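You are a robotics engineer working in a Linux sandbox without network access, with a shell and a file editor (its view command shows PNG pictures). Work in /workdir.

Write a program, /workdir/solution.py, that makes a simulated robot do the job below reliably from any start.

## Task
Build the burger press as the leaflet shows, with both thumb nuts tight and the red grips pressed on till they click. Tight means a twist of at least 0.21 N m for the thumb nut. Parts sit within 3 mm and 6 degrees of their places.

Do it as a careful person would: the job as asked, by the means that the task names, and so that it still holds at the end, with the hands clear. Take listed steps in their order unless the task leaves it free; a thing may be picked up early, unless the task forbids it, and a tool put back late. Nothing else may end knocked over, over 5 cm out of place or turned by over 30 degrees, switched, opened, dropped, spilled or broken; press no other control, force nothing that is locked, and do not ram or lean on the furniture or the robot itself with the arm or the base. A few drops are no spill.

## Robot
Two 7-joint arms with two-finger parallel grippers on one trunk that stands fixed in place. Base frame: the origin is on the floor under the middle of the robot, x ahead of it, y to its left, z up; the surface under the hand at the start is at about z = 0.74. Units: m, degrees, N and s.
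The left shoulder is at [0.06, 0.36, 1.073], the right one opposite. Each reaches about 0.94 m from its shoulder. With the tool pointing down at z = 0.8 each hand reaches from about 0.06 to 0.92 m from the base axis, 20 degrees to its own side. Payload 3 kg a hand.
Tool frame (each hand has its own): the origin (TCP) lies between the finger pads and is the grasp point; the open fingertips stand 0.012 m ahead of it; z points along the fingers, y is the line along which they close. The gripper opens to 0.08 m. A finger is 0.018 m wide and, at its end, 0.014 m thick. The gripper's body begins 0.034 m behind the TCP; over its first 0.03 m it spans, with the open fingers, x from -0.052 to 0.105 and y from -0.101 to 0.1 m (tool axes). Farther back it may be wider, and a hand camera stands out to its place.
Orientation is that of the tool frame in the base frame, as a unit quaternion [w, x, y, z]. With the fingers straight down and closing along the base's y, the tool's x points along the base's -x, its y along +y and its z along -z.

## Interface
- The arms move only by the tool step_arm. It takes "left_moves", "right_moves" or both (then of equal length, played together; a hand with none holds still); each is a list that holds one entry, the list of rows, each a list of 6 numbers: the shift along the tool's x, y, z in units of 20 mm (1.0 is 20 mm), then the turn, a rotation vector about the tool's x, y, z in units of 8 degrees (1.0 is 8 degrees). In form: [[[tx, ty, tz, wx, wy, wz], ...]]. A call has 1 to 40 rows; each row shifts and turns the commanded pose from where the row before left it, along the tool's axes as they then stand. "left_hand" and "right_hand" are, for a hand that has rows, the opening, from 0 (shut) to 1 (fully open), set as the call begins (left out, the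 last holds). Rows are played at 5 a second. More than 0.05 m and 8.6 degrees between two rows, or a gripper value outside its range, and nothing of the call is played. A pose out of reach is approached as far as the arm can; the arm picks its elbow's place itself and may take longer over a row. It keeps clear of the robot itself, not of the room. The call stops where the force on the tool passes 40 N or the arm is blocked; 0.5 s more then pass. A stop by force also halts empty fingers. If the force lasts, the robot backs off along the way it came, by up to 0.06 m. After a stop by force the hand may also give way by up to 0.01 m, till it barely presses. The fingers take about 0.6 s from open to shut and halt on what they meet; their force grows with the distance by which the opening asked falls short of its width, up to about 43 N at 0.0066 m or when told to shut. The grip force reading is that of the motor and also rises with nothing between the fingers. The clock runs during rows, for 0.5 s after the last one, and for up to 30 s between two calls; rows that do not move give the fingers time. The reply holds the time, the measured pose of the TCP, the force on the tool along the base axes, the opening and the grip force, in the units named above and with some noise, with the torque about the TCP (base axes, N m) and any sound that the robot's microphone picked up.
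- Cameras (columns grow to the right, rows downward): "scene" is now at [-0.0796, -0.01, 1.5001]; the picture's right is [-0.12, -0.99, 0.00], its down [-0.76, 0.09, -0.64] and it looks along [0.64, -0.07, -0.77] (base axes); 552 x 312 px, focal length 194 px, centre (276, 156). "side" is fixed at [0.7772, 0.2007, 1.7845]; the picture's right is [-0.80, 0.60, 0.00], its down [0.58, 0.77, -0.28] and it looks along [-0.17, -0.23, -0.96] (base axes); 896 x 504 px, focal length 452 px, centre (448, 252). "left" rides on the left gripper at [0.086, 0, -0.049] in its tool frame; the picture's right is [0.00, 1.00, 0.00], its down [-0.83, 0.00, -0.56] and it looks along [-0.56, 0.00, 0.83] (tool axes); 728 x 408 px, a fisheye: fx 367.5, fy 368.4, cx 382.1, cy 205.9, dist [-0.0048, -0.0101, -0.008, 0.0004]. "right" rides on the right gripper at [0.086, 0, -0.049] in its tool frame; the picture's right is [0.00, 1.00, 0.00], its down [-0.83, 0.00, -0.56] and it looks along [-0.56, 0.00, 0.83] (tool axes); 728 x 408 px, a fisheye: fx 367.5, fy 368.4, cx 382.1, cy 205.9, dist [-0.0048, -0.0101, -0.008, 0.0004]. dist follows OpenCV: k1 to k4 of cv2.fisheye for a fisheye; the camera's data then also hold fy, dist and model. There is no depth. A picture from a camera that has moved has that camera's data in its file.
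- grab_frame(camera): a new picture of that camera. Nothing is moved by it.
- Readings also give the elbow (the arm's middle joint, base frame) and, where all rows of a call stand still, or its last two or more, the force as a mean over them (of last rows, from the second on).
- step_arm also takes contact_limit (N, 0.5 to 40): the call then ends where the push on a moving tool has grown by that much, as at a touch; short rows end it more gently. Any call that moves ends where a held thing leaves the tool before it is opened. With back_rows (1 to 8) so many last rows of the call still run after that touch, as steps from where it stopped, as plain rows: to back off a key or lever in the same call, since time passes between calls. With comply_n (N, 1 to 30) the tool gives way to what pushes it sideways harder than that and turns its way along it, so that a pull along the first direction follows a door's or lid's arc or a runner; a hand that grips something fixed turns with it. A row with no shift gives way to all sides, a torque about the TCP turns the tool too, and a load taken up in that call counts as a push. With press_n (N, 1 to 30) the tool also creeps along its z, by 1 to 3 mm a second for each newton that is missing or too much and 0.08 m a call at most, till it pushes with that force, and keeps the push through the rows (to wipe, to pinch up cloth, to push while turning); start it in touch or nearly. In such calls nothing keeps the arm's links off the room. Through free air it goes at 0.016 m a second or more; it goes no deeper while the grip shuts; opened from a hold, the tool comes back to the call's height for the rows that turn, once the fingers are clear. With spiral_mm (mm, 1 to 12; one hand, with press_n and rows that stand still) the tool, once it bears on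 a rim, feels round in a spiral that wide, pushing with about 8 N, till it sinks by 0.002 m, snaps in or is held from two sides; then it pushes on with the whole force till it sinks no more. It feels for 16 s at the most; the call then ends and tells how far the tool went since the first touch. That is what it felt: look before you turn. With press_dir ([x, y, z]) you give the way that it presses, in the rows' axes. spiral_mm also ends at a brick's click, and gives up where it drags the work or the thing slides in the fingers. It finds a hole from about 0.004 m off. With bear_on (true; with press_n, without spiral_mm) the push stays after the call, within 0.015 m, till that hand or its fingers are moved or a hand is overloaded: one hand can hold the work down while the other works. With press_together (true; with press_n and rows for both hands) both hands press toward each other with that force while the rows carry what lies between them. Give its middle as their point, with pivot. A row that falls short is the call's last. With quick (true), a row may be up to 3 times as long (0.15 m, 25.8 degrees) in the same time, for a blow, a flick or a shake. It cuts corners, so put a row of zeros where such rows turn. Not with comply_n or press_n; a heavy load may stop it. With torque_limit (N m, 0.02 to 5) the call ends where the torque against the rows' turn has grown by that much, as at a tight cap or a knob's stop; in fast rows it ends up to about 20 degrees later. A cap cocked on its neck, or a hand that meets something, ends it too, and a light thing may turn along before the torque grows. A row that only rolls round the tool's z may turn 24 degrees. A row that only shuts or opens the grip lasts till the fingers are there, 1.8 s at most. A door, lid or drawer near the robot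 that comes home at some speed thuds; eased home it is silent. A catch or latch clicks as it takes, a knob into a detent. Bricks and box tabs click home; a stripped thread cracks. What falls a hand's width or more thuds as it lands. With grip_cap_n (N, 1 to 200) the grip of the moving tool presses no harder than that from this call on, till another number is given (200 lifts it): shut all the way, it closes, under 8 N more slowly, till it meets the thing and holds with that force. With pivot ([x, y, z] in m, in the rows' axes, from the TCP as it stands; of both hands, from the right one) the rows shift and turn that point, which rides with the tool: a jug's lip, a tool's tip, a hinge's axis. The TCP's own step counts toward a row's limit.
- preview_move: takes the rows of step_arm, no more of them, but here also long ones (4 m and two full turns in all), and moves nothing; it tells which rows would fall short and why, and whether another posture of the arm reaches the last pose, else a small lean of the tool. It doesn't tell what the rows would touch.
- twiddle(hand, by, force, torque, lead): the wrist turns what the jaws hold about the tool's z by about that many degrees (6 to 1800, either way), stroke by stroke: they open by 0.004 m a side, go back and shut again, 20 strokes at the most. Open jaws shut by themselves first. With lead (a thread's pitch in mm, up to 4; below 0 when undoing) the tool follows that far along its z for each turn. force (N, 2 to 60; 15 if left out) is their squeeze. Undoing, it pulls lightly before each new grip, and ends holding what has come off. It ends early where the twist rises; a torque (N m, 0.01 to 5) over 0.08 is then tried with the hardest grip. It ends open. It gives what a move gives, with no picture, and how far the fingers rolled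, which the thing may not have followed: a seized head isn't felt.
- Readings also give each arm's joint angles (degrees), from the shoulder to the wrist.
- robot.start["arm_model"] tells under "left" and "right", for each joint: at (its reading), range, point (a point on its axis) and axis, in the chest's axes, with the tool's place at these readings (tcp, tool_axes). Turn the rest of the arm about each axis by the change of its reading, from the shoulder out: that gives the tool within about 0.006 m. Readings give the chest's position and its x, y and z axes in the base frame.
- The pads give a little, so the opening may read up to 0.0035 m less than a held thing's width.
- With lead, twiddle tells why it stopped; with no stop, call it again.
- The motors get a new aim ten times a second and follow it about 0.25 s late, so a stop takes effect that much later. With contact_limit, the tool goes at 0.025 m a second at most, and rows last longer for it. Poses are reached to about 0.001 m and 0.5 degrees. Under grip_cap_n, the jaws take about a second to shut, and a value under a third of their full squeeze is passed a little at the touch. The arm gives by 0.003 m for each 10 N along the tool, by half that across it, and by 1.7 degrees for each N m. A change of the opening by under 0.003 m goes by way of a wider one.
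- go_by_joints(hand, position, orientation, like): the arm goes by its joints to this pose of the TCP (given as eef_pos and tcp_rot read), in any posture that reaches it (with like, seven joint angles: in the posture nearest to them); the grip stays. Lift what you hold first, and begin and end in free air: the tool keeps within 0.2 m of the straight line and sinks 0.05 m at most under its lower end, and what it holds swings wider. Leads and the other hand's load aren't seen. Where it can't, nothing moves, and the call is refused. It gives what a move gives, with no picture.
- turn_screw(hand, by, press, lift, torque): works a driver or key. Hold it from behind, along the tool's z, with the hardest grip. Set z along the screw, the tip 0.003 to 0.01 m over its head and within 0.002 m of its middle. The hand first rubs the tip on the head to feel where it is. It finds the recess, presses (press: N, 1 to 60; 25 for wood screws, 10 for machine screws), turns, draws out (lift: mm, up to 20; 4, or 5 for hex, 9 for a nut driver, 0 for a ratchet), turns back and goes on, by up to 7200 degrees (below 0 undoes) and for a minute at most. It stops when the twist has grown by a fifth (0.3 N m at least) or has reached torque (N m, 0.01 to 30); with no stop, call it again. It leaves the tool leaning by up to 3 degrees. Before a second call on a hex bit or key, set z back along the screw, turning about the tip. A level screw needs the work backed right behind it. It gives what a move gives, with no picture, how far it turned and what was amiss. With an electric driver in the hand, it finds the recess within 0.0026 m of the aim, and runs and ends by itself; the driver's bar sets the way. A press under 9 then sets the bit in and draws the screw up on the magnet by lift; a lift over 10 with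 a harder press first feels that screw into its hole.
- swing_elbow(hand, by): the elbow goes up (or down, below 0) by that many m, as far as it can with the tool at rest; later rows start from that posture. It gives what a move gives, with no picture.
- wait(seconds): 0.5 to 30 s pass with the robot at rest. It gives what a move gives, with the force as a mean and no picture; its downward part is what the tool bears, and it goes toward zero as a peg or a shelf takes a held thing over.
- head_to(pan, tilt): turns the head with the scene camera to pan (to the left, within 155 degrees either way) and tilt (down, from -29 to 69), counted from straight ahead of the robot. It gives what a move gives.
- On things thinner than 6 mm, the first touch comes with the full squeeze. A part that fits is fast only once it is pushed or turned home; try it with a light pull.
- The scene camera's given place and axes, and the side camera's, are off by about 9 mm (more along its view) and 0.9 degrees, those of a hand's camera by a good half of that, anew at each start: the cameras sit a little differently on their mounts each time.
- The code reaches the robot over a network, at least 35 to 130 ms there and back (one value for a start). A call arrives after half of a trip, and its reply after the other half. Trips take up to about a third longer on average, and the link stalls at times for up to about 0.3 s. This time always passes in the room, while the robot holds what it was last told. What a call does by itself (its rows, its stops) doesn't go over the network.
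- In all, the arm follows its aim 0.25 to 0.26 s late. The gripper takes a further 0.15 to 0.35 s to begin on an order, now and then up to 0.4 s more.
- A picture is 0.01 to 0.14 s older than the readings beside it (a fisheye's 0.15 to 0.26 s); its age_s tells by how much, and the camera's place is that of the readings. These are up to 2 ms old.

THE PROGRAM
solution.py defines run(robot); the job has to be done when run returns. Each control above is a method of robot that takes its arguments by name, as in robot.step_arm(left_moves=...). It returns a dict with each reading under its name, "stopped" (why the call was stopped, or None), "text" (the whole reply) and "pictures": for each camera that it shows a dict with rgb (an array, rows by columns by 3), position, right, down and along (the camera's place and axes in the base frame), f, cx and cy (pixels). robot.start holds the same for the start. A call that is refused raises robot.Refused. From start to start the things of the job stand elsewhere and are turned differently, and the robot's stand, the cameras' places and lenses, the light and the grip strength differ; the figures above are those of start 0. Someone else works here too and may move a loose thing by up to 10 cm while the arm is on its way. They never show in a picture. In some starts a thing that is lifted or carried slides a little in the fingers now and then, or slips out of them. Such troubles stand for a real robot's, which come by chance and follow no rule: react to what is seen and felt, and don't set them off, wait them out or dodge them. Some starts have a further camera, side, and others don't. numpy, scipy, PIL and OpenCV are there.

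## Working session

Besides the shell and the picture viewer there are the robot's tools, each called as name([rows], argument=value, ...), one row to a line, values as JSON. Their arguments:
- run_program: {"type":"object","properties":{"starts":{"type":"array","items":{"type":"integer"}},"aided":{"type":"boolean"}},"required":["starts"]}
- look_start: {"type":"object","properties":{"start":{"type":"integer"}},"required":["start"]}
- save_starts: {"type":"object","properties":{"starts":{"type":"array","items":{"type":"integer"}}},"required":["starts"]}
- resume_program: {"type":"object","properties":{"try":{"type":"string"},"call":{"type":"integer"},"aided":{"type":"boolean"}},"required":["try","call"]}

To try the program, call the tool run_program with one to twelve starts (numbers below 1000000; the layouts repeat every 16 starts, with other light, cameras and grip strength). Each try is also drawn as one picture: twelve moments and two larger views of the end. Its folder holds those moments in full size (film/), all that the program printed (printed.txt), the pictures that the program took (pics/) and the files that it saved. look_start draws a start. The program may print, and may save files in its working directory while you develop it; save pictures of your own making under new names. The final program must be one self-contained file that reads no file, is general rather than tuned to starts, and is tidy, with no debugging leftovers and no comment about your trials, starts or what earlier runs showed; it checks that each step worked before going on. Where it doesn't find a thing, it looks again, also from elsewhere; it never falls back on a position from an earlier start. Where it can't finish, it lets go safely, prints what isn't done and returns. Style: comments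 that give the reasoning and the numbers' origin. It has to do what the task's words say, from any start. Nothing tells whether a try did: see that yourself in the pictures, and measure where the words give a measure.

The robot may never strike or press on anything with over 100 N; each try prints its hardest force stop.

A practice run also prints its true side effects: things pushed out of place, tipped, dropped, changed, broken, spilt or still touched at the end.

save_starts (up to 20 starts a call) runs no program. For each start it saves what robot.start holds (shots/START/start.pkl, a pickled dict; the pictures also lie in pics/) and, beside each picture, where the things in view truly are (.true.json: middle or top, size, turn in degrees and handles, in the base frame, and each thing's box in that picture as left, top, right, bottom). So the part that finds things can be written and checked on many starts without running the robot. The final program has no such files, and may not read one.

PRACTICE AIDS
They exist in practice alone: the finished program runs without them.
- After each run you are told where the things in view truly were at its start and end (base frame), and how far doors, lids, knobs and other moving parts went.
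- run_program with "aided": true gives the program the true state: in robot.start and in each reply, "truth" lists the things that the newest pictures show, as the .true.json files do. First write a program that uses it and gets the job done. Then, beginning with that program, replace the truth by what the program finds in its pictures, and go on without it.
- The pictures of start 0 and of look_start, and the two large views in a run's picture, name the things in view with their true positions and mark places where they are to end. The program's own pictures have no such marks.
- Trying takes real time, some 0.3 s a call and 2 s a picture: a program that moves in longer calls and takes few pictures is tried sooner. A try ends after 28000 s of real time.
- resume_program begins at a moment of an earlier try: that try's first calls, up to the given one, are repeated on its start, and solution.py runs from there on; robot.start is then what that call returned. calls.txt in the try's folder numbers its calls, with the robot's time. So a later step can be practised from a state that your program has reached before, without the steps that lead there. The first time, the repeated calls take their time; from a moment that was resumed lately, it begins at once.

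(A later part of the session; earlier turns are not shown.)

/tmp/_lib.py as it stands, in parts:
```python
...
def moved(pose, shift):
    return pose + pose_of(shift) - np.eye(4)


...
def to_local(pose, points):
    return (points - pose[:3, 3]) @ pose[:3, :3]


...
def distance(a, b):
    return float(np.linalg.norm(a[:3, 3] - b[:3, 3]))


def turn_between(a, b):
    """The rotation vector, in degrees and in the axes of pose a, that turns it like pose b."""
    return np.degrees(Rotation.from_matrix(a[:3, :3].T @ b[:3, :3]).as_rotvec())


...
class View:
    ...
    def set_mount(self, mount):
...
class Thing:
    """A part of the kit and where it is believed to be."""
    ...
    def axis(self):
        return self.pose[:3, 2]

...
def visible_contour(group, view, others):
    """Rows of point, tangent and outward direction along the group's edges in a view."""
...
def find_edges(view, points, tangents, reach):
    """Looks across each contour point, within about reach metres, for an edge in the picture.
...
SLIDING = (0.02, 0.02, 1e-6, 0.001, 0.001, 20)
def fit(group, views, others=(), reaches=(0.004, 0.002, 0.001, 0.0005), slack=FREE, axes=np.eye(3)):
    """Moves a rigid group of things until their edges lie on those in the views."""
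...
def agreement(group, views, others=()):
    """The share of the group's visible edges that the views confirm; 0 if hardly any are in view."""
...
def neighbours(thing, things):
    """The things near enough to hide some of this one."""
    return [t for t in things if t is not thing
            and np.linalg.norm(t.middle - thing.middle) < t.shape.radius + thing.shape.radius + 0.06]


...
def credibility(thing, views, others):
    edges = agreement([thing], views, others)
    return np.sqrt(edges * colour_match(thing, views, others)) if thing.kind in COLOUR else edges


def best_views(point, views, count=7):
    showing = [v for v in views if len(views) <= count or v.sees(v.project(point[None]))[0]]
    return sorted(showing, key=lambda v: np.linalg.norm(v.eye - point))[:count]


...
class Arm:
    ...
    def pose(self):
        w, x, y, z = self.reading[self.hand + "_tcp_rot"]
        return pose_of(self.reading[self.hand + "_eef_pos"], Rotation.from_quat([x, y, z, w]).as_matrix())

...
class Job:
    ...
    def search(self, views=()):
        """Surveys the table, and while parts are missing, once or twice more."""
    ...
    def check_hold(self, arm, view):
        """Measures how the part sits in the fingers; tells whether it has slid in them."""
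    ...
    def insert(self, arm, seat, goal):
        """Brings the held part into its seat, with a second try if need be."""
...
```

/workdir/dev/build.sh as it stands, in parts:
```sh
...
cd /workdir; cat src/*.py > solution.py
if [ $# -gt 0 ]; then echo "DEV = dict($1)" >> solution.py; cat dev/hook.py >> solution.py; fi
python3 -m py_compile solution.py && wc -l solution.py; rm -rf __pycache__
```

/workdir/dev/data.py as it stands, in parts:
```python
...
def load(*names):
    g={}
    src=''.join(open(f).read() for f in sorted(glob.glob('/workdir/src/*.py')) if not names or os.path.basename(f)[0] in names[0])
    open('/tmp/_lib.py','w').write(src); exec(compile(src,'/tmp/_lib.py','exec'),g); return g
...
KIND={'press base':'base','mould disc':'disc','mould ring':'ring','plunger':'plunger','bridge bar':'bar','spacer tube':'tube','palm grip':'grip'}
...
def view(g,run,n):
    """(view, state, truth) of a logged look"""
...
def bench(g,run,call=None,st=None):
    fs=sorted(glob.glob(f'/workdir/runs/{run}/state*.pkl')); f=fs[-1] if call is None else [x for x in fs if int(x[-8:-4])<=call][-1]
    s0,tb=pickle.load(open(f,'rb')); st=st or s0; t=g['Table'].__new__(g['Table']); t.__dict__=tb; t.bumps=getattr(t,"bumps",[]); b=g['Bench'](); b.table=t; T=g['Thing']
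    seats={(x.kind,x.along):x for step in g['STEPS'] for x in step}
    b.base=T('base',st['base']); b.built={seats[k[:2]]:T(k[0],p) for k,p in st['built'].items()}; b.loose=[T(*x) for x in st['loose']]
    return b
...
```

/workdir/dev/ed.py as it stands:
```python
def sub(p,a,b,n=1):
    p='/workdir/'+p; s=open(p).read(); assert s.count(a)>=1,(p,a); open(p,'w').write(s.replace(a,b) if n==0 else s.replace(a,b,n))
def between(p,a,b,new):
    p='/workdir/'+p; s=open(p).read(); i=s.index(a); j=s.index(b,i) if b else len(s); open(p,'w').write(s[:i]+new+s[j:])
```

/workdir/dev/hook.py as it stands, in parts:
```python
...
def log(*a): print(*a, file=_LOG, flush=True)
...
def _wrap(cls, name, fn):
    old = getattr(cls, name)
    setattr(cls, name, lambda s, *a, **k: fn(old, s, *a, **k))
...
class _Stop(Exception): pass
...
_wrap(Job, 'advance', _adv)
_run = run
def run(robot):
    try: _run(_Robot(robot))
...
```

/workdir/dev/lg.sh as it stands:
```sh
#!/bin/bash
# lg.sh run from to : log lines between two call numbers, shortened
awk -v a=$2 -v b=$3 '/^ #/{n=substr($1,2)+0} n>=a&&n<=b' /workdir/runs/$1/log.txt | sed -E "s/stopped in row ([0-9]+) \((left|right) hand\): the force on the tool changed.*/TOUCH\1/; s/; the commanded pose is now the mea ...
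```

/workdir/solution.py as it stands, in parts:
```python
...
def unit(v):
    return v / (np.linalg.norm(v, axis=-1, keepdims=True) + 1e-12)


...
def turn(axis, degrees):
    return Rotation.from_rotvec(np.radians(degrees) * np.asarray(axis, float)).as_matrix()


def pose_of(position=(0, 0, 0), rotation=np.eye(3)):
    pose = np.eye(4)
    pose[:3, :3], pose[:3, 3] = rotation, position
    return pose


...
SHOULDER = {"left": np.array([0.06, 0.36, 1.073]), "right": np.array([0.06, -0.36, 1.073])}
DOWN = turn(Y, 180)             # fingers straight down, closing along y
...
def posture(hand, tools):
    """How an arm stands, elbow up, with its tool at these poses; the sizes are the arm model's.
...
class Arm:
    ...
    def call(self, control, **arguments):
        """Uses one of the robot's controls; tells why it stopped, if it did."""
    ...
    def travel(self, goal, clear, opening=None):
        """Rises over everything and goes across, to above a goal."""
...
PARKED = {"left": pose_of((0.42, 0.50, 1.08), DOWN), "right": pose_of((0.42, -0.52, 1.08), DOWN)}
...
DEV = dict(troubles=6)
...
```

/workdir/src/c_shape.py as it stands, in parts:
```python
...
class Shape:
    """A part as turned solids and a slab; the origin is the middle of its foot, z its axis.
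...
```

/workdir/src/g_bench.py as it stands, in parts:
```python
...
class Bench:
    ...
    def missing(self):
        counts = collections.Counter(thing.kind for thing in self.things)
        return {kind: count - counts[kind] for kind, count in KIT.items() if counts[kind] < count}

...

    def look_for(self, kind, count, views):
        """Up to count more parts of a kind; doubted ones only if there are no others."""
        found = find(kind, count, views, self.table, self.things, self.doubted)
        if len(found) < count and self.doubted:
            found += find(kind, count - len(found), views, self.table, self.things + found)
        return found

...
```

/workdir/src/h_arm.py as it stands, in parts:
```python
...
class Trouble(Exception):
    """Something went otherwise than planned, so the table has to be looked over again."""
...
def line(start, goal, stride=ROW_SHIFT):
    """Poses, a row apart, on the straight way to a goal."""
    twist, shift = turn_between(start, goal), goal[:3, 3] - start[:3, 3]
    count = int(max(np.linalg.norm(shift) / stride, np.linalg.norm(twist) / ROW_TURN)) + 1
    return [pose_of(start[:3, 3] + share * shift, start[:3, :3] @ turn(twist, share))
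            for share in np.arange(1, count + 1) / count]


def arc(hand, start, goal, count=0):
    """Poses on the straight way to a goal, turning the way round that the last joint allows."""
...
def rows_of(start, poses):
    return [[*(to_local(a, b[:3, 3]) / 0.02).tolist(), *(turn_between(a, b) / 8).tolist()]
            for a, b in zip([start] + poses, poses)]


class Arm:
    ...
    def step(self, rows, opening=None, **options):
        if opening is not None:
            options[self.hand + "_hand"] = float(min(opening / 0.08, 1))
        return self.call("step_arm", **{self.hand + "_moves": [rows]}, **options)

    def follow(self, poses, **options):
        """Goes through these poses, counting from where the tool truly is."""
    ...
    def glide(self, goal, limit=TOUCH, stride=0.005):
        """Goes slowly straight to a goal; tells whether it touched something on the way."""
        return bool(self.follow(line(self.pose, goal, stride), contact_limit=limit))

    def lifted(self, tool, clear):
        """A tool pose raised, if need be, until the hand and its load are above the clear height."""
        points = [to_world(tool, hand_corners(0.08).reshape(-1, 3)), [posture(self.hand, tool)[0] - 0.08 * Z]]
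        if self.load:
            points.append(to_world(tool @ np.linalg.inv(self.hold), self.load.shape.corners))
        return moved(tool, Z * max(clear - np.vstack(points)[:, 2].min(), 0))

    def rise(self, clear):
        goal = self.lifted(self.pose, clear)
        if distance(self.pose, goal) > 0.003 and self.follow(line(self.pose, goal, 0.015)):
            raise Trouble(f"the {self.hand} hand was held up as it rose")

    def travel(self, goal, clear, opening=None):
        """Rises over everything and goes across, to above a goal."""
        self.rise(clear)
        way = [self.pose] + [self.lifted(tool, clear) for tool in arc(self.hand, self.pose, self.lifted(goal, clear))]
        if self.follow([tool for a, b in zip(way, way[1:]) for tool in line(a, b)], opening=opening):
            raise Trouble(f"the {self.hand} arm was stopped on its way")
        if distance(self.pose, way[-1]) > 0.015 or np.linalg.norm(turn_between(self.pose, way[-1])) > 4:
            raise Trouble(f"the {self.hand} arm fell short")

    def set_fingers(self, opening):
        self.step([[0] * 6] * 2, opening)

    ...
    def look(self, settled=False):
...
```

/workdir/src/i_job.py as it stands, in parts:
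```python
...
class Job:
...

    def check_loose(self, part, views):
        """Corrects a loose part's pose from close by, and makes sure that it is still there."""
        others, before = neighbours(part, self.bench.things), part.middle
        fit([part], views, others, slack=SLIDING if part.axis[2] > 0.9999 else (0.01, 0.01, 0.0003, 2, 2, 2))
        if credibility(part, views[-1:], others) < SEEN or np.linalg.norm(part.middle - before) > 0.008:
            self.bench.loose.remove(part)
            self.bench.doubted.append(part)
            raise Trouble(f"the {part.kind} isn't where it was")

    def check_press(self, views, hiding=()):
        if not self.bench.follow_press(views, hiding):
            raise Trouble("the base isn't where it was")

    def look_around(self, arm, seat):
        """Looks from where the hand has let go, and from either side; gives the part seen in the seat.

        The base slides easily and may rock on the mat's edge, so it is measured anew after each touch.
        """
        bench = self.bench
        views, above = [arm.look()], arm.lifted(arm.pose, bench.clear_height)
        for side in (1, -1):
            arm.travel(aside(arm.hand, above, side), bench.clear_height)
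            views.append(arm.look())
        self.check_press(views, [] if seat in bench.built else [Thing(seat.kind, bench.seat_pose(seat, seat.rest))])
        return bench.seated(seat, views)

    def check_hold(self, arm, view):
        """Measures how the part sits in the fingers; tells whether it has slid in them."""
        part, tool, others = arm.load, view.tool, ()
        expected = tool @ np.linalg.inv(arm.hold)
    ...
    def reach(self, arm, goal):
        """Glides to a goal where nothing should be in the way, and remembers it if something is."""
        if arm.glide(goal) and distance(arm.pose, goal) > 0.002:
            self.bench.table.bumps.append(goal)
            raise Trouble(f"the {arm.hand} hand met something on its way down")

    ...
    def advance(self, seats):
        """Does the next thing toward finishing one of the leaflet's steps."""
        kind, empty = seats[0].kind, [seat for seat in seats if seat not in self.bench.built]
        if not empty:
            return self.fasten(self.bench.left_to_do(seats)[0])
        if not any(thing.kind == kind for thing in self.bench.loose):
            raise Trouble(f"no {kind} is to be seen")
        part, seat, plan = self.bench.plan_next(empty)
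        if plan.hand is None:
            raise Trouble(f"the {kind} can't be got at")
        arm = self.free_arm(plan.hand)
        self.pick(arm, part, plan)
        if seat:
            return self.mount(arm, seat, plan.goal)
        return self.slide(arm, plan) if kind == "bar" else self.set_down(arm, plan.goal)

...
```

View /workdir/view/a.png

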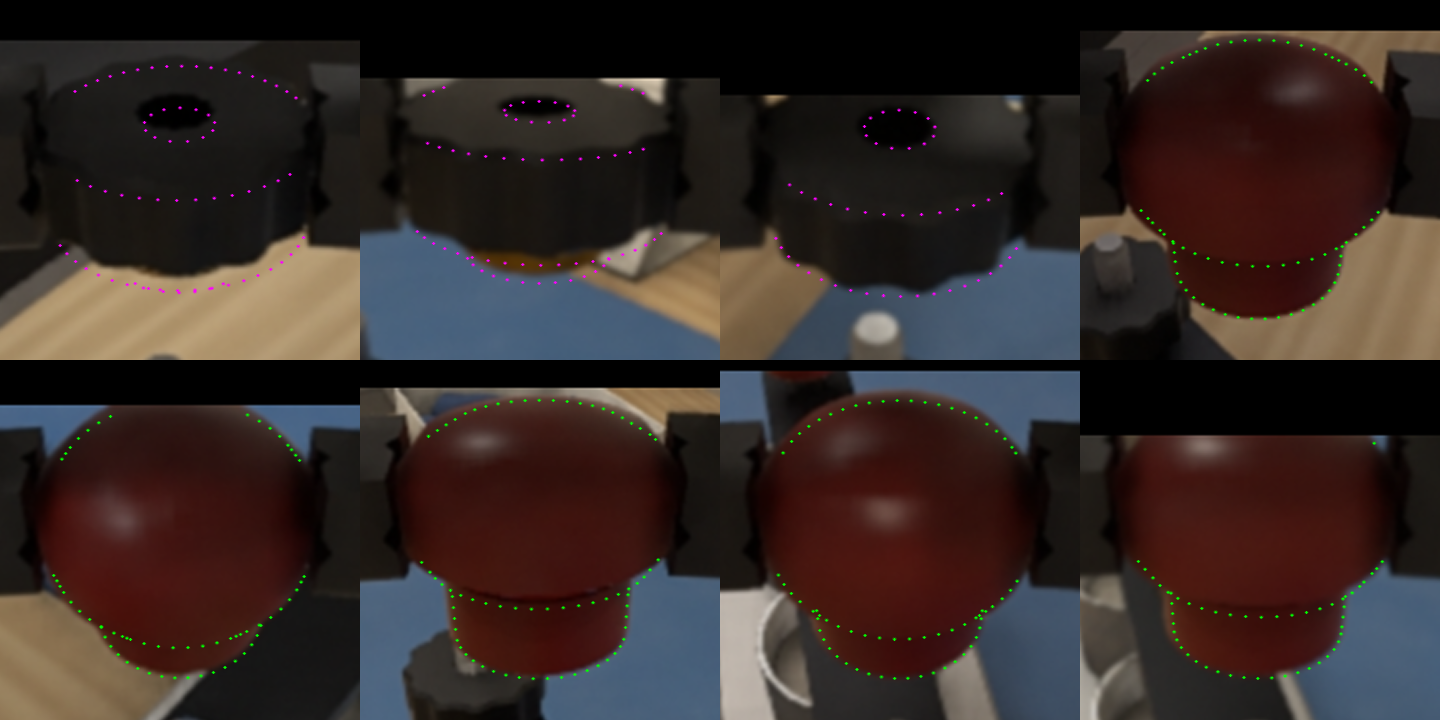

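```bash
cd /workdir/dev; cat > u22.py <<'E'
# residuals along outward normal by height, for loose upright parts seen close
from data import *
import re,collections
g=load(); globals().update(g); np.set_printoptions(precision=1,suppress=True,linewidth=200)
kind=sys.argv[1]; R=collections.defaultdict(list)
for d in sorted(glob.glob('/workdir/runs/021*')+glob.glob('/workdir/runs/014*')):
    run=d.split('/')[-1]; txt=open(d+'/log.txt').read()
    ns=[int(m[1]) for m in re.finditer(r'LOOSE v(\d+) '+kind,txt)]
    for n in ns:
        if n-1 not in ns: continue
        L=[view(g,run,k) for k in (n-1,n)]; V=[x[0] for x in L]; b=bench(g,run,9999,L[1][1])
        c=[t for t in b.loose if t.kind==kind]
        if not c: continue
        t=min(c,key=lambda t:np.linalg.norm(t.middle-V[1].tool[:3,3]))
        if t.axis[2]<.9999: continue
        S=[view(g,run,k)[0] for k in range(1,15)]
        for v in S: v.set_mount(L[1][1]['arms'][v.hand][0])
        t2=Thing(kind,t.pose); o=neighbours(t,b.things)
        S=best_views(t.middle,S,5); fit([t2],S,o,(0.0015,.001,.0005),SLIDING)
        if distance(t.pose,t2.pose)>.002: continue
        fit([t],V+S,o,(0.001,.0005),SLIDING)
        for i,v in enumerate(V+S):
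            c=visible_contour([t],v,o)
            if len(c)<6: continue
            a,off,st,sc=find_edges(v,c[:,:3],c[:,3:6],0.001); l=to_local(t.pose,c[:,:3]); s=(a*c[:,6:]).sum(1)
            for j in np.flatnonzero((abs(s)>.2)&(st>.4)):
                R[(round(l[j,2]*500)*2,round(np.hypot(*l[j,:2])*500)*2),i<2].append(off[j]*np.sign(s[j])*1e3)
for k in sorted({k[0] for k in R}):
    print('h,r',k,' '.join('%s n%d %.2f'%('near' if q else 'far',len(R[k,q]),np.median(R[k,q])) for q in (True,False) if len(R[k,q])>20))
E
(python3 u22.py grip > /tmp/a.txt 2>&1 & python3 u22.py nut > /tmp/b.txt 2>&1; wait); cat /tmp/a.txt /tmp/b.txt
```

```text
h,r (0, 12) near n864 0.10 far n873 0.16
h,r (2, 12) near n54 0.56 far n27 0.94
h,r (4, 12) near n37 0.39
h,r (6, 12) near n21 0.47
h,r (8, 12) 
h,r (12, 16) near n274 -0.26 far n180 -0.04
h,r (14, 16) near n323 -0.03 far n222 0.19
h,r (16, 16) near n79 0.56 far n52 0.67
h,r (16, 18) near n442 0.59 far n753 0.50
h,r (18, 18) near n198 0.45 far n238 0.21
h,r (20, 18) near n383 0.05 far n1028 -0.01
h,r (22, 18) near n97 0.25 far n121 0.09
h,r (24, 18) near n615 0.34 far n1319 0.13
h,r (26, 16) near n100 0.29 far n66 0.25
h,r (28, 14) near n28 0.50
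h,r (28, 16) near n719 0.56 far n472 0.12
h,r (30, 10) near n69 0.18
h,r (30, 12) near n64 0.13
h,r (30, 14) near n26 0.55
h,r (32, 4) 
h,r (32, 6) 
h,r (32, 8) 
h,r (0, 8) near n32 -0.13
h,r (0, 10) near n25 -0.48
h,r (6, 16) near n885 -0.08 far n1442 0.07
h,r (8, 16) near n96 0.35 far n122 0.71
h,r (10, 16) near n99 0.44 far n107 0.89
h,r (12, 16) near n108 0.52 far n114 0.86
h,r (14, 16) near n103 0.54 far n108 0.83
h,r (16, 16) near n108 0.43 far n118 0.79
h,r (18, 16) near n1387 -0.05 far n1574 -0.08
```

```bash
cd /workdir/dev; cat > /tmp/e5.py <<'E'
import sys; sys.path.insert(0,'/workdir/dev')
from ed import *
between('src/c_shape.py','    "nut": Shape(','}\n\n\nclass Thing','''    "nut": Shape([(0, [(8.8, 0), (8.8, 6), (15.7, 6), (15.7, 18)])], marks=[(0, 4, 18, 1), (0, 4, 0, -1)]),
    "grip": Shape([(0, [(12.5, 0), (12.8, 13), (15.2, 13), (17.7, 16.4), (18.1, 20.5), (17.7, 24.4),
                        (15.6, 28.3), (11.2, 31), (5, 32.1)])], marks=[(0, 6, 0, -1)]),
''')
E
python3 /tmp/e5.py; cat > u23.py <<'E'
# re-run check_hold on logged views
from data import *
import re,types
g=load(); globals().update(g); np.set_printoptions(precision=1,suppress=True,linewidth=200)
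kind=sys.argv[1]; E=[]
for d in sorted(glob.glob('/workdir/runs/02[1-9]*')+glob.glob('/workdir/runs/014*')):
    run=d.split('/')[-1]; txt=open(d+'/log.txt').read()
    for m in re.finditer(r'HOLD v(\d+) '+kind,txt):
        v,st,tr=view(g,run,int(m[1])); x=st['arms'][v.hand]; a=types.SimpleNamespace(load=Thing(kind,v.tool@np.linalg.inv(x[3])),hold=x[3]); p=a.load.pose
        r=Job.check_hold(None,a,v); T=[t for t in tr if KIND.get(t['name'])==kind]
        e=min([(a.load.middle-t['centre'])@v.tool[:3,:3] for t in T],key=np.linalg.norm)*1e3 if T else np.zeros(3); E.append(e)
        if r: print(run[-2:],m[1],'SLID',(a.load.pose[:3,3]-p[:3,3])@v.tool[:3,:3]*1e3,turn_between(p,a.load.pose),'err',e)
print(kind,len(E),np.mean(E,0),np.std(E,0))
E
for k in grip nut; do python3 u23.py $k; done
```

```text
67 153 SLID [-5.8 -0.1 10.1] [ -0.1 -14.6   0.2] err [-0.5  0.6 -1.5]
grip 29 [-0.7  0.3 -0.1] [0.5 0.3 0.5]
64 93 SLID [ 1.6  0.1 -1.5] [-0.  -1.5 -0. ] err [0. 0. 0.]
65 89 SLID [-1.9  0.3  2. ] [-0.   0.3 -0. ] err [0. 0. 0.]
67 121 SLID [-0.1  0.3  3.3] [-0.  -0.7  0.1] err [0. 0. 0.]
nut 32 [0. 0. 0.] [0. 0. 0.]
```

```bash
cd /workdir; dev/lg.sh 021_start66 636 652 200 | grep -vE "^ #[0-9]+ [lr] [0-9]+ \["; grep -E "PLAN.*(RELAY|grip)" runs/021_start6[468]/log.txt | cut -c15-200; for s in 66 67 68 70; do grep -B2 "slipped" runs/021_start$s/log.txt | grep -E "^ #" | cut -c1-190; done
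```

```text
 BASE v158 True moved [-.2 .4 .0] [-.0 .0 -.3] agr .53 ERR [.4 1.3 .5] tilt .0/0
 SEATED v158 grip .078 True [-.1 .6 1.0] agr .64 ERR [-.7 -.4 1.0] tilt 2.0/0
PLAN call 639 grip [77.1 -66.7 76.6] .0 right cost 3.5 1.2s tilt 8 pitch -8 at [.0 .0 25.0] open .056 drag .000 goal [63.7 -26.9 86.1]
 #640 r 22 right_hand .7 [.7731 -.6595 .9238] F [-.1 .8 .2] w .056 
 #641 r 20 cl 6 [.7709 -.6594 .8243] F [.9 -.5 -.7] w .056  M [-.0 .3 -.2] [.3 -.0 -.1]
 LOOSE v159 grip moved [.4 -.6 -.0] cred .64 ERR [.5 -.3 -.0] tilt .0/0
 #644 r 11 cl 6 [.7707 -.6614 .8058] F [.2 -.5 .6] w .056 right hand out of reach approached as far as the arm can row 5 (row 5 joint 1 2 at its end (1 is at the shoulder); short by .005 m and .0 degr
 LOOSE v160 grip moved [.0 .1 .0] cred .66 ERR [.5 -.2 -.0] tilt .0/0
 #647 r 7 cl 6 [.7685 -.6613 .7903] F [-.2 .0 -1.0] w .056 right hand out of reach approached as far as the arm can row 5 (row 5 joint 1 2 at its end (1 is at the shoulder); short by .005 m and 1.0 de
 #648 r 2 right_hand .0 [.7686 -.6613 .7898] F [.0 .2 -.3] w .0 
 #649 r 2 right_hand .7 [.7686 -.6613 .7899] F [.3 -.1 -.1] w .0561 
TROUBLE the fingers missed the grip
64/log.txt:PLAN call 326 bar [76.3, -7.8, 75.6] RELAY right cost 10.1 8.6s tilt 0 pitch -0 at [-81.0, 0.0, 13.4] open 0.080 drag 0.021 goal [74.2, -5.6, 75.0]
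64/log.txt:PLAN call 413 nut [47.4, -15.7, 75.5] RELAY left cost 15.2 4.1s tilt 27 pitch 64 at [8.1, 0.0, 22.9] open 0.051 drag 0.000 goal [53.4, -19.9, 75.0]
64/log.txt:PLAN call 524 grip [69.0, -9.6, 76.6] 0.078 right cost 2.2 5.4s tilt 0 pitch -0 at [0.0, 0.0, 25.0] open 0.056 drag 0.000 goal [58.1, -2.2, 86.0]
64/log.txt:PLAN call 551 grip [74.9, -43.3, 76.6] -0.078 right cost 2.7 2.9s tilt 16 pitch 16 at [0.0, 0.0, 25.0] open 0.056 drag 0.000 goal [42.5, -1.4, 85.5]
64/log.txt:PLAN call 581 grip [67.4, -45.9, 76.6] 0.0 right cost 2.8 1.2s tilt 8 pitch -8 at [0.0, 0.0, 25.0] open 0.056 drag 0.000 goal [50.3, -1.8, 85.8]
66/log.txt:PLAN call 368 tube [51.2, -16.5, 75.0] RELAY left cost 10.3 9.1s tilt 42 pitch -48 at [-6.7, 0.0, 67.0] open 0.040 drag 0.000 goal [61.8, 8.3, 75.0]
66/log.txt:PLAN call 476 nut [87.9, -29.0, 74.9] RELAY right cost 9.6 6.3s tilt 16 pitch -16 at [0.0, 0.0, 19.0] open 0.039 drag 0.000 goal [45.9, -13.6, 74.0]
66/log.txt:PLAN call 584 grip [51.7, -44.0, 75.6] -0.078 right cost 2.1 2.5s tilt 8 pitch 8 at [0.0, 0.0, 25.0] open 0.056 drag 0.000 goal [63.7, -34.7, 86.1]
66/log.txt:PLAN call 611 grip [84.6, -56.8, 76.6] 0.078 right cost 2.8 1.6s tilt 16 pitch -16 at [0.0, 0.0, 25.0] open 0.056 drag 0.000 goal [63.8, -19.1, 86.1]
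66/log.txt:PLAN call 639 grip [77.1, -66.7, 76.6] 0.0 right cost 3.5 1.2s tilt 8 pitch -8 at [0.0, 0.0, 25.0] open 0.056 drag 0.000 goal [63.7, -26.9, 86.1]
66/log.txt:PLAN call 674 grip [76.0, -68.6, 75.7] RELAY right cost 12.0 9.9s tilt 37 pitch 112 at [8.3, 0.0, 16.6] open 0.056 drag 0.000 goal [45.9, -12.1, 75.2]
66/log.txt:PLAN call 693 grip [46.1, -13.3, 75.7] 0.0 left cost 5.6 0.8s tilt 40 pitch -32 at [0.0, 0.0, 20.0] open 0.056 drag 0.000 goal [63.7, -26.9, 86.1]
68/log.txt:PLAN call 299 tube [62.6, 28.0, 75.0] RELAY left cost 12.0 12.1s tilt 42 pitch -48 at [-6.7, 0.0, 67.0] open 0.040 drag 0.000 goal [60.3, 14.6, 75.0]
68/log.txt:PLAN call 518 grip [62.4, -50.2, 76.6] 0.078 right cost 2.0 2.5s tilt 0 pitch -0 at [0.0, 0.0, 25.0] open 0.056 drag 0.000 goal [44.5, -13.6, 85.4]
68/log.txt:PLAN call 546 grip [60.2, -56.4, 76.6] 0.0 right cost 2.0 1.6s tilt 0 pitch -0 at [0.0, 0.0, 25.0] open 0.056 drag 0.000 goal [51.2, -17.5, 85.7]
68/log.txt:PLAN call 574 grip [70.9, -53.7, 76.6] -0.078 right cost 2.3 0.9s tilt 8 pitch 8 at [0.0, 0.0, 25.0] open 0.056 drag 0.000 goal [58.0, -21.5, 86.0]
 #58 110.4 r 2 {'right_hand': 0.0} [0.537, 0.008, 0.7626] F [0.5, -0.3, -0.3] w 0.0517 j [114, -44, 28, 41] 
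 #59 113.6 r 11  [0.5354, 0.0098, 0.9216] F [1.4, -0.1, -0.2] w 0.0 j [118, -28, 41, 29] heard: thud | stopped in row 11 (right hand): the held thing left the tool; the commanded pose is now
 #176 311.1 r 2 {'right_hand': 0.0} [0.6783, -0.0485, 0.7888] F [-0.5, 0.1, -0.6] w 0.0585 j [86, -55, 59, -53] 
 #177 313.2 r 10  [0.6775, -0.0481, 0.8813] F [0.0, 0.2, 0.9] w 0.0 j [89, -50, 65, -55] stopped in row 8 (right hand): the held thing left the tool; the commanded pose is now the measured o
 #200 345.3 r 10  [0.5612, -0.5538, 0.9827] F [-0.6, 0.2, -1.9] w 0.0119 j [127, -8, 49, -43] 
 #201 347.7 r 10  [0.5274, -0.2858, 0.9827] F [-1.6, 2.3, 1.1] w 0.0 j [141, 17, 44, -90] heard: thud | stopped in row 10 (right hand): the held thing left the tool; the commanded pose is no
 #235 398.4 r 2 {'right_hand': 0.0} [0.5216, -0.473, 0.8234] F [0.0, -0.6, 0.5] w 0.0115 j [137, -60, 40, -20] 
 #236 400.2 r 11  [0.5215, -0.4738, 0.8974] F [-0.2, 0.5, -0.6] w 0.0 j [139, -49, 46, -28] stopped in row 7 (right hand): the held thing left the tool; the commanded pose is now the measure
 #411 711.0 r 11  [0.7688, -0.2563, 0.9182] F [0.8, -0.3, 0.2] w 0.0309 j [83, -30, 61, -49] 
 #412 713.5 r 8  [0.618, -0.2371, 0.9178] F [-0.2, 0.8, 0.6] w 0.0 j [124, -19, 40, 7] heard: thud | stopped in row 8 (right hand): the held thing left the tool; the commanded pose is now th
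 #254 445.2 r 2 {'right_hand': 0.0} [0.6935, -0.6019, 0.8329] F [0.0, -1.1, 0.3] w 0.0117 j [96, -23, 46, -4] 
 #255 447.2 r 10  [0.6945, -0.6006, 0.9162] F [-0.8, 0.0, 0.1] w 0.0001 j [96, -20, 54, -5] stopped in row 7 (right hand): the held thing left the tool; the commanded pose is now the measure
```

```bash
cd /workdir; grep -E "out of reach|at its end|short by" runs/021*/log.txt runs/014*/log.txt runs/013*/log.txt | sed -E 's/runs.0(..)_start//; s/.log.txt//; s/F \[[^]]*\]//; s/right hand|left hand//; s/out of reach, approached as far as the arm can//' | cut -c1-230 | head -20; python3 - <<'E'
import pickle,glob
s=pickle.load(open(sorted(glob.glob('/workdir/shots/*/start.pkl'))[0],'rb'))
for h in ('left','right'):
    m=s['arm_model'][h]
    print(h, m if not isinstance(m,dict) else {k:v for k,v in m.items()})
E
```

```text
66: #644 1369.2 r 11 {'contact_limit': 6} [0.7707, -0.6614, 0.8058]  w 0.056 j [62, 93, 82, 44]  : row 5 (row 5: joint 1, 2 at its end (1 is at the shoulder); short by 0.005 m and 0.0 degree
66: #647 1372.0 r 7 {'contact_limit': 6} [0.7685, -0.6613, 0.7903]  w 0.056 j [62, 92, 80, 47]  : row 5 (row 5: joint 1, 2 at its end (1 is at the shoulder); short by 0.005 m and 1.0 degree
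left {'at': [7.24, -15.24, 5.86, 135.17, 1.77, 60.01, 12.01], 'range': [[-164.0, 164.0], [-99.0, 99.0], [-164.0, 164.0], [6.0, 174.0], [-164.0, 164.0], [-33.0, 179.0], [-209.0, 119.0]], 'point': [[0.06, 0.36, 0.0], [0.06, 0.36, 0.0], [-0.0224, 0.3705, 0.3049], [0.0551, 0.3521, 0.3265], [0.4202, 0.2719, 0.206], [0.4202, 0.2719, 0.206], [0.5062, 0.2535, 0.099]], 'axis': [[0.0, 0.0, -1.0], [0.1261, 0.992, 0.0], [0.2608, -0.0332, -0.9648], [0.2231, 0.9744, 0.0268], [-0.8472, 0.1802, 0.4998], [0.2081, 0.9781, 0.0], [-0.0001, 0.0, 1.0]], 'slides': [False, False, False, False, False, False, False], 'tcp': [0.5062, 0.2535, -0.001], 'tool_axes': [[-1.0, 0.0001, -0.0001], [0.0001, 1.0, 0.0], [0.0001, 0.0, -1.0]]}
right {'at': [9.67, -8.12, 5.89, 125.9, 0.94, 62.17, 15.07], 'range': [[-164.0, 164.0], [-99.0, 99.0], [-164.0, 164.0], [6.0, 174.0], [-164.0, 164.0], [-33.0, 179.0], [-209.0, 119.0]], 'point': [[0.06, -0.36, 0.0], [0.06, -0.36, 0.0], [0.016, -0.3675, 0.3128], [0.0947, -0.3455, 0.3244], [0.4594, -0.2459, 0.2181], [0.4594, -0.2459, 0.2181], [0.5444, -0.2231, 0.1111]], 'axis': [[0.0, 0.0, 1.0], [-0.168, 0.9858, 0.0], [-0.1392, -0.0237, 0.99], [-0.2672, 0.9635, -0.0145], [0.854, 0.2298, -0.4667], [-0.2599, 0.9657, 0.0], [0.0, 0.0, -1.0]], 'slides': [False, False, False, False, False, False, False], 'tcp': [0.5444, -0.2231, 0.0111], 'tool_axes': [[-1.0, 0.0001, 0.0], [0.0001, 1.0, 0.0], [0.0, 0.0, -1.0]]}
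```

```bash
cd /workdir; python3 - <<'E'
import re,glob,numpy as np
for d in sorted(glob.glob('runs/021*')):
    L=[l for l in open(d+'/log.txt') if l.startswith(' #') and "_hand': 0.0" in l]
    o=[]
    for l in L:
        p=l.split(); j=re.search(r' j \[([^\]]*)\]',l)[1].split(', '); pos=re.search(r'\} \[([^\]]*)\]',l)[1].split(', ')
        o.append(f"{p[2]}{j[1]}")
    print(d[-2:],' '.join(o))
E
grep -E "^ #" runs/021_start66/log.txt | awk '{n=substr($1,2)+0} n>=584&&n<=648' | sed -E 's/\{[^}]*\}//; s/F \[.* j / j/' | cut -c1-75 | awk 'NR%3==0'
```

```text
64 l-8 l-17 l-8 l-16 l-6 l-24 r-3 r-6 r-8 r-8 r-17 r-16 r-17 r-2 l13 r-13 r-13 r-14 r-11 r-19 r-16 r-18 r-1 r-13
65 r-29 r-30 l-14 r-47 l-4 l-22 r-10 r-8 r5 l-8 r-17 r-21 r-13 l-10 r-7 r7 r2 r-7 r2 r9 r-11
66 r-24 r-44 r-57 r-39 r-42 r-55 r30 l-30 r50 r55 r56 r59 l-94 r58 r61 r76 r72 r69 r55 r51 r41 r53 r60 r76 r92 r35 l19
67 l-6 r-26 l-2 l-6 l-21 r-55 r-33 r-60 r-55 r-44 r-40 r-37 r-39 r-43 r-28 r-49 r-22 r-10 r-13 r-17 r2 r20 r13 r-6
68 r-31 l-10 l-24 r-48 l-1 l11 r-31 r-28 r-20 r-33 l-35 l1 r-39 r-37 r-36 r-47 r-28 r-2 r-7 r-12 r1 r4 r-15
69 r-30 r-34 l-8 l-1 r-46 l-18 r-20 r-14 r-8 r-19 r54 r52 r-61 r41 r32 r48 r41 r51 r58 r60 r68
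70 r-29 r-48 l-16 r-48 r-62 l-10 r-29 r-23 r-52 r-43 r-52 r-48 r-57 r-52 r-48 r-38 r8 r7 r4 r24 r22 r16
71 r-27
 #589 1286.5 r 11  [0.5172, -0.4402, 0.7646]  j[133, 60, 43, -72] 
 #594 1294.6 r 8  [0.6371, -0.3467, 0.923]  j[117, 34, 53, -96] 
 #599 1299.7 r 2  [0.6396, -0.3457, 0.9016]  j[114, 38, 58, -78] 
 #602 1304.1 r 2  [0.6391, -0.3455, 0.8861]  j[114, 39, 56, -78] 
 #609 1310.9 r 4  [0.701, -0.377, 0.9313]  j[98, 36, 66, -78] 
 #616 1328.4 r 11  [0.8454, -0.5703, 0.775]  j[59, 77, 54, -29] 
 #621 1334.9 r 11  [0.8465, -0.5676, 0.9356]  j[64, 70, 65, -28] 
 #626 1341.9 r 6  [0.6379, -0.1897, 0.9067]  j[120, 73, 52, -93] 
 #629 1345.6 r 7  [0.6386, -0.1909, 0.8852]  j[119, 75, 52, -94] heard: sna
 #634 1350.7 r 2  [0.5687, -0.1673, 0.9281]  j[132, 69, 48, -89] 
 #641 1366.4 r 20  [0.7709, -0.6594, 0.8243]  j[63, 77, 76, 44] 
 #648 1374.0 r 2  [0.7686, -0.6613, 0.7898]  j[62, 92, 80, 48] 
```

```bash
cd /workdir; cat src/*.py > solution.py; cat >> solution.py <<'E'

def run(robot):
    job=Job(robot)
    for hand,goals in (('right',[(0.77,-0.66,0.93,30,0),(0.55,-0.1,0.95,-60,20),(0.42,-0.2,0.93,80,-10),(0.85,-0.3,0.95,0,25)]),('left',[(0.5,-0.15,0.95,40,30),(0.75,0.25,0.95,-100,0)])):
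        arm=job.arms[hand]
        for x,y,z,yaw,p in goals:
            try: arm.travel(pose_of((x,y,z),turn(Y,-p)@turn(Z,yaw)@DOWN),0.9)
            except Trouble as t: print(t)
            for by in (0,-0.08,0.3,0.3):
                t0=arm.reading['time_s']; p0=arm.pose
                if by:
                    try: arm.call('swing_elbow',hand=hand,by=by)
                    except Trouble as t: print(t)
                r=arm.reading; w,_,f5,f6,f7=posture(hand,arm.pose); side=unit(np.cross(Z,w-SHOULDER[hand]))@(r[hand+'_elbow']-SHOULDER[hand])
                ex=[l[:90] for l in r['text'].split('\n') if not l.startswith(('time_s','left_','right_','chest','head','stops so far','truth')) and 'joints allow' not in l]
                print(hand[0],by,'%.1fs'%(r['time_s']-t0),'z',r[hand+'_elbow'][2],'side %.3f'%side,[round(j) for j in r[hand+'_joint angles']],'pred %d %d %d'%(f5,f6,f7-45),'%.4f'%distance(p0,arm.pose),ex)
        arm.travel(PARKED[hand],0.9)
E
```

```text
(no output)
```

run_program(starts=[71], aided=true)

```text
start 71: the program ran to its end; ended at 59 s after 26 calls; force stops 0; side effects: none; picture: runs/022_start71/film.png
truly, at the start (base frame, m): press base middle [0.638, -0.12, 0.815], turned -90.0 degrees; mould disc middle [0.492, -0.039, 0.746], turned -91.0 degrees; mould ring middle [0.61, 0.245, 0.77], turned 25.0 degrees; plunger middle [0.575, -0.351, 0.796], turned 14.0 degrees; mould disc middle [0.703, 0.083, 0.755], turned -90.0 degrees; mould ring middle [0.714, 0.207, 0.77], turned -175.0 degrees; plunger middle [0.691, -0.354, 0.796], turned 27.0 degrees; mould disc middle [0.793, 0.086, 0.755], turned -90.0 degrees; mould ring middle [0.812, 0.247, 0.77], turned -176.0 degrees; plunger middle [0.876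, -0.319, 0.792], turned -98.0 degrees; bridge bar middle [0.818, -0.12, 0.756], turned -89.0 degrees; spacer tube middle [0.867, -0.25, 0.775], turned 160.0 degrees; spacer tube middle [0.517, -0.196, 0.775], turned 98.0 degrees; palm grip middle [0.636, -0.452, 0.766], turned 44.0 degrees; palm grip middle [0.738, -0.486, 0.766], turned -176.0 degrees; palm grip middle [0.557, -0.482, 0.766], turned -94.0 degrees
truly, at the end (base frame, m): press base middle [0.638, -0.12, 0.815], turned -90.0 degrees; mould disc middle [0.492, -0.039, 0.746], turned -91.0 degrees; mould ring middle [0.61, 0.245, 0.77], turned 25.0 degrees; plunger middle [0.575, -0.351, 0.796], turned 14.0 degrees; mould disc middle [0.703, 0.083, 0.755], turned -90.0 degrees; mould ring middle [0.714, 0.207, 0.77], turned -175.0 degrees; plunger middle [0.691, -0.354, 0.796], turned 27.0 degrees; mould disc middle [0.793, 0.086, 0.755], turned -90.0 degrees; mould ring middle [0.812, 0.247, 0.77], turned -176.0 degrees; plunger middle [0.876, -0.319, 0.792], turned -98.0 degrees; bridge bar middle [0.818, -0.12, 0.756], turned -89.0 degrees; spacer tube middle [0.867, -0.25, 0.775], turned 160.0 degrees; spacer tube middle [0.517, -0.196, 0.775], turned 98.0 degrees; palm grip middle [0.636, -0.452, 0.766], turned 44.0 degrees; palm grip middle [0.738, -0.486, 0.766], turned -176.0 degrees; palm grip middle [0.557, -0.482, 0.766], turned -94.0 degrees
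69, -59] pred 0 67 -53 0.0004 ['right hand out of reach, approached as far as the arm can: row 1']
r 0 0.0s z 1.3811 side 0.011 [54, 6, -25, 137, -21, 21, 108] pred 15 21 102 0.0000 []
r -0.08 2.5s z 1.3043 side 0.201 [112, 40, -81, 133, 55, 33, 54] pred 15 21 101 0.0007 []
r 0.3 2.5s z 1.3799 side 0.016 [59, 7, -31, 137, -19, 21, 106] pred 15 21 101 0.0004 ['right hand out of reach, approached as far as the arm can: row 1']
r 0.3 0.8s z 1.3799 side 0.016 [59, 7, -31, 137, -18, 21, 106] pred 15 21 101 0.0004 ['right hand out of reach, approached as far as the arm can: row 1']
r 0 0.0s z 1.3958 side -0.034 [57, -10, -35, 150, -2, 48, -56] pred 4 47 -61 0.0000 []
r -0.08 1.9s z 1.3212 side -0.211 [101, -41, -80, 147, -42, 60, -26] pred 4 47 -61 0.0005 []
r 0.3 1.8s z 1.3935 side -0.044 [66, -11, -44, 150, -5, 48, -54] pred 4 47 -61 0.0007 ['right hand out of reach, approached as far as the arm can: row 1']
r 0.3 0.8s z 1.3932 side -0.047 [66, -11, -44, 150, -5, 48, -54] pred 4 47 -61 0.0004 ['right hand out of reach, approached as far as the arm can: row 1']
r 0 0.0s z 1.2371 side 0.097 [35, 48, -38, 84, 41, 35, -17] pred 3 28 6 0.0000 []
r -0.08 1.5s z 1.1614 side 0.168 [51, 70, -72, 81, 79, 54, -29] pred 3 28 6 0.0011 []
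r 0.3 1.8s z 1.2509 side 0.057 [24, 43, -24, 86, 24, 30, -8] pred 3 28 6 0.0012 ['right hand out of reach, approached as far as the arm can: row 1']
r 0.3 1.1s z 1.2587 side 0.031 [15, 41, -13, 86, 11, 29, -1] pred 3 28 6 0.0002 ['right hand out of reach, approached as far as the arm can: row 1']
l 0 0.0s z 1.3285 side -0.032 [71, 24, -20, 112, -31, 31, 118] pred 34 34 117 0.0000 []
l -0.08 2.1s z 1.2532 side -0.191 [114, 50, -67, 111, 35, 32, 75] pred 34 34 117 0.0008 []
l 0.3 1.9s z 1.3266 side -0.057 [80, 26, -30, 112, -24, 29, 114] pred 34 34 117 0.0015 ['left hand out of reach, approached as far as the arm can: row 1']
l 0.3 0.8s z 1.3266 side -0.057 [80, 26, -30, 112, -24, 29, 114] pred 34 34 117 0.0011 ['left hand out of reach, approached as far as the arm can: row 1']
l 0 0.0s z 1.2893 side 0.006 [6, 34, 4, 88, -2, 58, -90] pred 0 58 -91 0.0000 []
l -0.08 2.2s z 1.2052 side 0.156 [-37, 59, 69, 84, -56, 75, -64] pred 0 57 -91 0.0014 []
l 0.3 1.8s z 1.2835 side 0.043 [-7, 36, 20, 88, -14, 59, -83] pred 0 57 -91 0.0008 ['left hand out of reach, approached as far as the arm can: row 1']
l 0.3 0.9s z 1.2835 side 0.043 [-7, 36, 21, 88, -14, 59, -83] pred 0 58 -91 0.0005 ['left hand out of reach, approached as far as the arm can: row 1']
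```

```bash
cd /workdir/dev; cat > u24.py <<'E'
# re-run check_loose fits on logged views with low scores
from data import *
import re,types
g=load(); globals().update(g); np.set_printoptions(precision=1,suppress=True,linewidth=200)
for d in sorted(glob.glob('/workdir/runs/02[1-9]*')+glob.glob('/workdir/runs/01[34]*')):
    run=d.split('/')[-1]
    if not os.path.exists(d+'/log.txt'): continue
    txt=open(d+'/log.txt').read(); ns=[int(m[1]) for m in re.finditer(r'LOOSE v(\d+)',txt)]
    for m in re.finditer(r'LOOSE v(\d+) (\w+) moved.*cred (\S+)',txt):
        n,kind=int(m[1]),m[2]
        if float(m[3])>.42 or (run[-2:]=='71' and n>40): continue
        L=[view(g,run,k) for k in ((n-1,n) if n-1 in ns else (n,))]; V=[x[0] for x in L]; b=bench(g,run,9999,L[-1][1]); c=[t for t in b.loose if t.kind==kind]
        if not c: continue
        t=min(c,key=lambda t:np.linalg.norm(t.middle-V[-1].tool[:3,3])); o=neighbours(t,b.things); out=''
        for rs in ((.004,.002,.001,.0005),(.007,.005,.003,.002,.001,.0005)):
            u=Thing(kind,t.pose); fit([u],V,o,rs,SLIDING if t.axis[2]>.9999 else (0.01, 0.01, 0.0003, 2, 2, 2)); T=[x for x in L[-1][2] if KIND.get(x['name'])==kind]
            out+=f' | mv {distance(u.pose,t.pose)*1e3:.1f} err {min([np.linalg.norm(u.middle-x["centre"]) for x in T] or [0])*1e3:.1f} agr {agreement([u],V[-1:],o):.2f} cred {credibility(u,V[-1:],o):.2f} n{len(visible_contour([u],V[-1],o))}'
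        print(run[-2:],n,kind,len(V),out)
E
python3 u24.py
```

```text
49 50 ring 2  | mv 0.5 err 77.4 agr 0.11 cred 0.11 n217 | mv 0.5 err 77.4 agr 0.11 cred 0.11 n217
52 20 disc 2  | mv 0.1 err 0.5 agr 0.00 cred 0.00 n5 | mv 0.1 err 0.5 agr 0.00 cred 0.00 n5
52 85 ring 2  | mv 0.2 err 0.7 agr 0.44 cred 0.44 n178 | mv 0.2 err 0.7 agr 0.45 cred 0.45 n178
55 55 tube 1  | mv 0.4 err 0.6 agr 0.36 cred 0.40 n134 | mv 0.4 err 0.6 agr 0.36 cred 0.40 n134
55 56 tube 2  | mv 0.6 err 0.6 agr 0.49 cred 0.37 n103 | mv 0.6 err 0.7 agr 0.50 cred 0.37 n103
56 252 nut 2  | mv 0.1 err 0.0 agr 0.41 cred 0.40 n99 | mv 0.1 err 0.0 agr 0.41 cred 0.40 n99
60 142 tube 1  | mv 2.6 err 427.5 agr 0.16 cred 0.14 n134 | mv 14.3 err 434.1 agr 0.21 cred 0.15 n134
61 15 disc 1  | mv 3.3 err 83.7 agr 0.03 cred 0.00 n135 | mv 3.5 err 83.6 agr 0.03 cred 0.00 n135
63 255 tube 1  | mv 1.3 err 218.8 agr 0.45 cred 0.20 n132 | mv 1.3 err 218.9 agr 0.46 cred 0.21 n132
65 88 nut 2  | mv 0.2 err 0.0 agr 0.41 cred 0.43 n99 | mv 0.2 err 0.0 agr 0.41 cred 0.43 n99
66 176 grip 2  | mv 0.4 err 1.1 agr 0.40 cred 0.47 n96 | mv 0.4 err 1.0 agr 0.41 cred 0.47 n96
67 107 tube 1  | mv 0.3 err 0.6 agr 0.45 cred 0.41 n134 | mv 0.3 err 0.6 agr 0.45 cred 0.41 n134
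67 120 nut 2  | mv 0.6 err 0.0 agr 0.33 cred 0.38 n116 | mv 0.7 err 0.0 agr 0.33 cred 0.37 n116
69 75 tube 1  | mv 3.1 err 2.8 agr 0.22 cred 0.34 n133 | mv 3.8 err 3.4 agr 0.24 cred 0.33 n133
69 76 tube 2  | mv 1.2 err 4.0 agr 0.31 cred 0.30 n125 | mv 3.2 err 0.4 agr 0.51 cred 0.33 n120
69 92 tube 2  | mv 0.1 err 0.5 agr 0.46 cred 0.41 n112 | mv 0.1 err 0.5 agr 0.46 cred 0.41 n112
69 104 nut 2  | mv 0.4 err 0.0 agr 0.34 cred 0.34 n79 | mv 0.3 err 0.0 agr 0.34 cred 0.33 n80
69 140 nut 2  | mv 0.5 err 0.0 agr 0.32 cred 0.40 n80 | mv 0.3 err 0.0 agr 0.32 cred 0.40 n81
70 21 disc 1  | mv 5.1 err 63.0 agr 0.03 cred 0.00 n131 | mv 15.8 err 53.6 agr 0.09 cred 0.00 n130
71 21 disc 1  | mv 8.6 err 52.6 agr 0.05 cred 0.00 n133 | mv 8.1 err 52.4 agr 0.05 cred 0.00 n132
71 37 disc 2  | mv 0.0 err 0.4 agr 0.00 cred 0.00 n0 | mv 0.0 err 0.4 agr 0.00 cred 0.00 n0
```

```bash
cd /workdir/dev; cat > /tmp/e6.py <<'E'
import sys; sys.path.insert(0,'/workdir/dev')
from ed import *
B='src/g_bench.py'; J='src/i_job.py'; A='src/h_arm.py'; H='dev/hook.py'
between(A,'    def travel(','    def set_fingers(','''    def raise_elbow(self):
        """The elbow wanders as the arm moves; hanging to one side, it would shorten the reach."""
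        shoulder = SHOULDER[self.hand]
        sideways = unit(np.cross(Z, posture(self.hand, self.pose)[0] - shoulder))
        if abs((self.reading[self.hand + "_elbow"] - shoulder) @ sideways) > 0.09:
            self.call("swing_elbow", hand=self.hand, by=0.25)

    def travel(self, goal, clear, opening=None):
        """Rises over everything and goes across, to above a goal."""
        self.rise(clear)
        for _ in range(2):
            way = [self.pose] + [self.lifted(tool, clear) for tool in arc(self.hand, self.pose, self.lifted(goal, clear))]
            if self.follow([tool for a, b in zip(way, way[1:]) for tool in line(a, b)], opening=opening):
                raise Trouble(f"the {self.hand} arm was stopped on its way")
            self.raise_elbow()
            if distance(self.pose, way[-1]) < 0.015 and np.linalg.norm(turn_between(self.pose, way[-1])) < 4:
                return
        raise Trouble(f"the {self.hand} arm fell short")

''')
between(J,'    def check_loose(','    def check_press(','''    def check_loose(self, part, views):
        """Corrects a loose part's pose from close by, and makes sure that it is still there."""
        others, before = neighbours(part, self.bench.things), part.middle
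        slack = SLIDING if part.axis[2] > 0.9999 else (0.01, 0.01, 0.0003, 2, 2, 2)
        fit([part], views, others, (0.007, 0.005, 0.003, 0.002, 0.001, 0.0005), slack)
        # A neighbour may hide it.  Otherwise it scores 0.33 or more, and an empty spot 0.2 at the most.
        hidden = len(visible_contour([part], views[-1], others)) < 25
        if (not hidden and credibility(part, views[-1:], others) < 0.27) or np.linalg.norm(part.middle - before) > 0.008:
            self.bench.doubt(part)
            raise Trouble(f"the {part.kind} isn't where it was")

''')
sub(J,'''        if arm.glide(goal) and distance(arm.pose, goal) > 0.002:
            self.bench.table.bumps.append(goal)
            raise Trouble(f"the {arm.hand} hand met something on its way down")''','''        allowed = 0.002 if arm.glide(goal) else 0.005
        if distance(arm.pose, goal) > allowed:
            self.bench.table.bumps.append(goal)
            raise Trouble(f"the {arm.hand} hand didn't get all the way down")''')
sub(J,'''            views.append(arm.look())
            self.check_loose(part, views)
''','''            views.append(arm.look())
            try:
                self.check_loose(part, views)
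            except Trouble:
                self.bench.table.bumps.append(part.pose @ hold)     # the next look is to be from elsewhere
                raise
''')
sub(J,'''            raise Trouble(f"the {kind} can't be got at")''','''            self.bench.doubt(part)
            raise Trouble(f"the {kind} can't be got at")''')
sub(B,'''    def look_for(''','''    def doubt(self, part):
        self.loose.remove(part)
        self.doubted.append(part)

    def look_for(''')
sub(H,'''_run = run
''','''import random
_START = int(os.getcwd().split('start')[-1]) if 'start' in os.getcwd().split('/')[-1] else 0
_RND = random.Random(_START * 7 + 1); _DROP = [None]; _ND = collections.Counter()
def _pick(old, s, arm, part, plan):
    old(s, arm, part, plan); d = DEV.get('drop')
    if d:
        kinds = d[_START % len(d)].split(); _DROP[0] = None
        if part.kind in kinds and _ND[part.kind] < DEV.get('most', 4) and _RND.random() < DEV.get('p', .7): _DROP[0] = _RND.choice(DEV.get('phases', (1, 1, 1, 2, 3))); _ND[part.kind] += 1
_wrap(Job, 'pick', _pick)
def _fol(old, s, poses, **k):
    if s.load and _DROP[0] is not None:
        across = np.linalg.norm((poses[-1][:3, 3] - s.pose[:3, 3])[:2]) > .02; ph = _DROP[0]
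        if ph == 0 or (ph in (1, 3) and across) or (ph == 2 and 'contact_limit' in k):
            _DROP[0] = None; n = len(poses); i = 0 if ph == 2 else _RND.randrange(n) if ph != 1 else max(n - _RND.choice((1, 2, 3, 4)), 0); kind = s.load.kind
            s.load = None
            if i: old(s, poses[:i], **k)
            s.step(rows_of(s.pose, line(s.pose, poses[i]) + poses[i + 1:i + 3]), s.opening + .008); s.call('wait', seconds=2); s.set_fingers(0)
            raise Trouble(f'the {kind} DROPPED phase {ph} row {i}/{n}')
    return old(s, poses, **k)
_wrap(Arm, 'follow', _fol)
def _search(old, s, views=()):
    old(s, views); T = s.arms['left'].robot.truth
    if s.bench.missing() and DEV.get('drop'): raise _Stop()
_wrap(Job, 'search', _search)
_run = run
''')
E
python3 /tmp/e6.py; grep -n "getcwd" ../runs/021_start64/printed.txt; ./build.sh "skip=1,troubles=30,drop=['disc ring plunger tube bar nut grip','ring plunger tube bar nut grip','plunger tube bar nut grip','tube nut grip']"
```

```text
2043 solution.py
```

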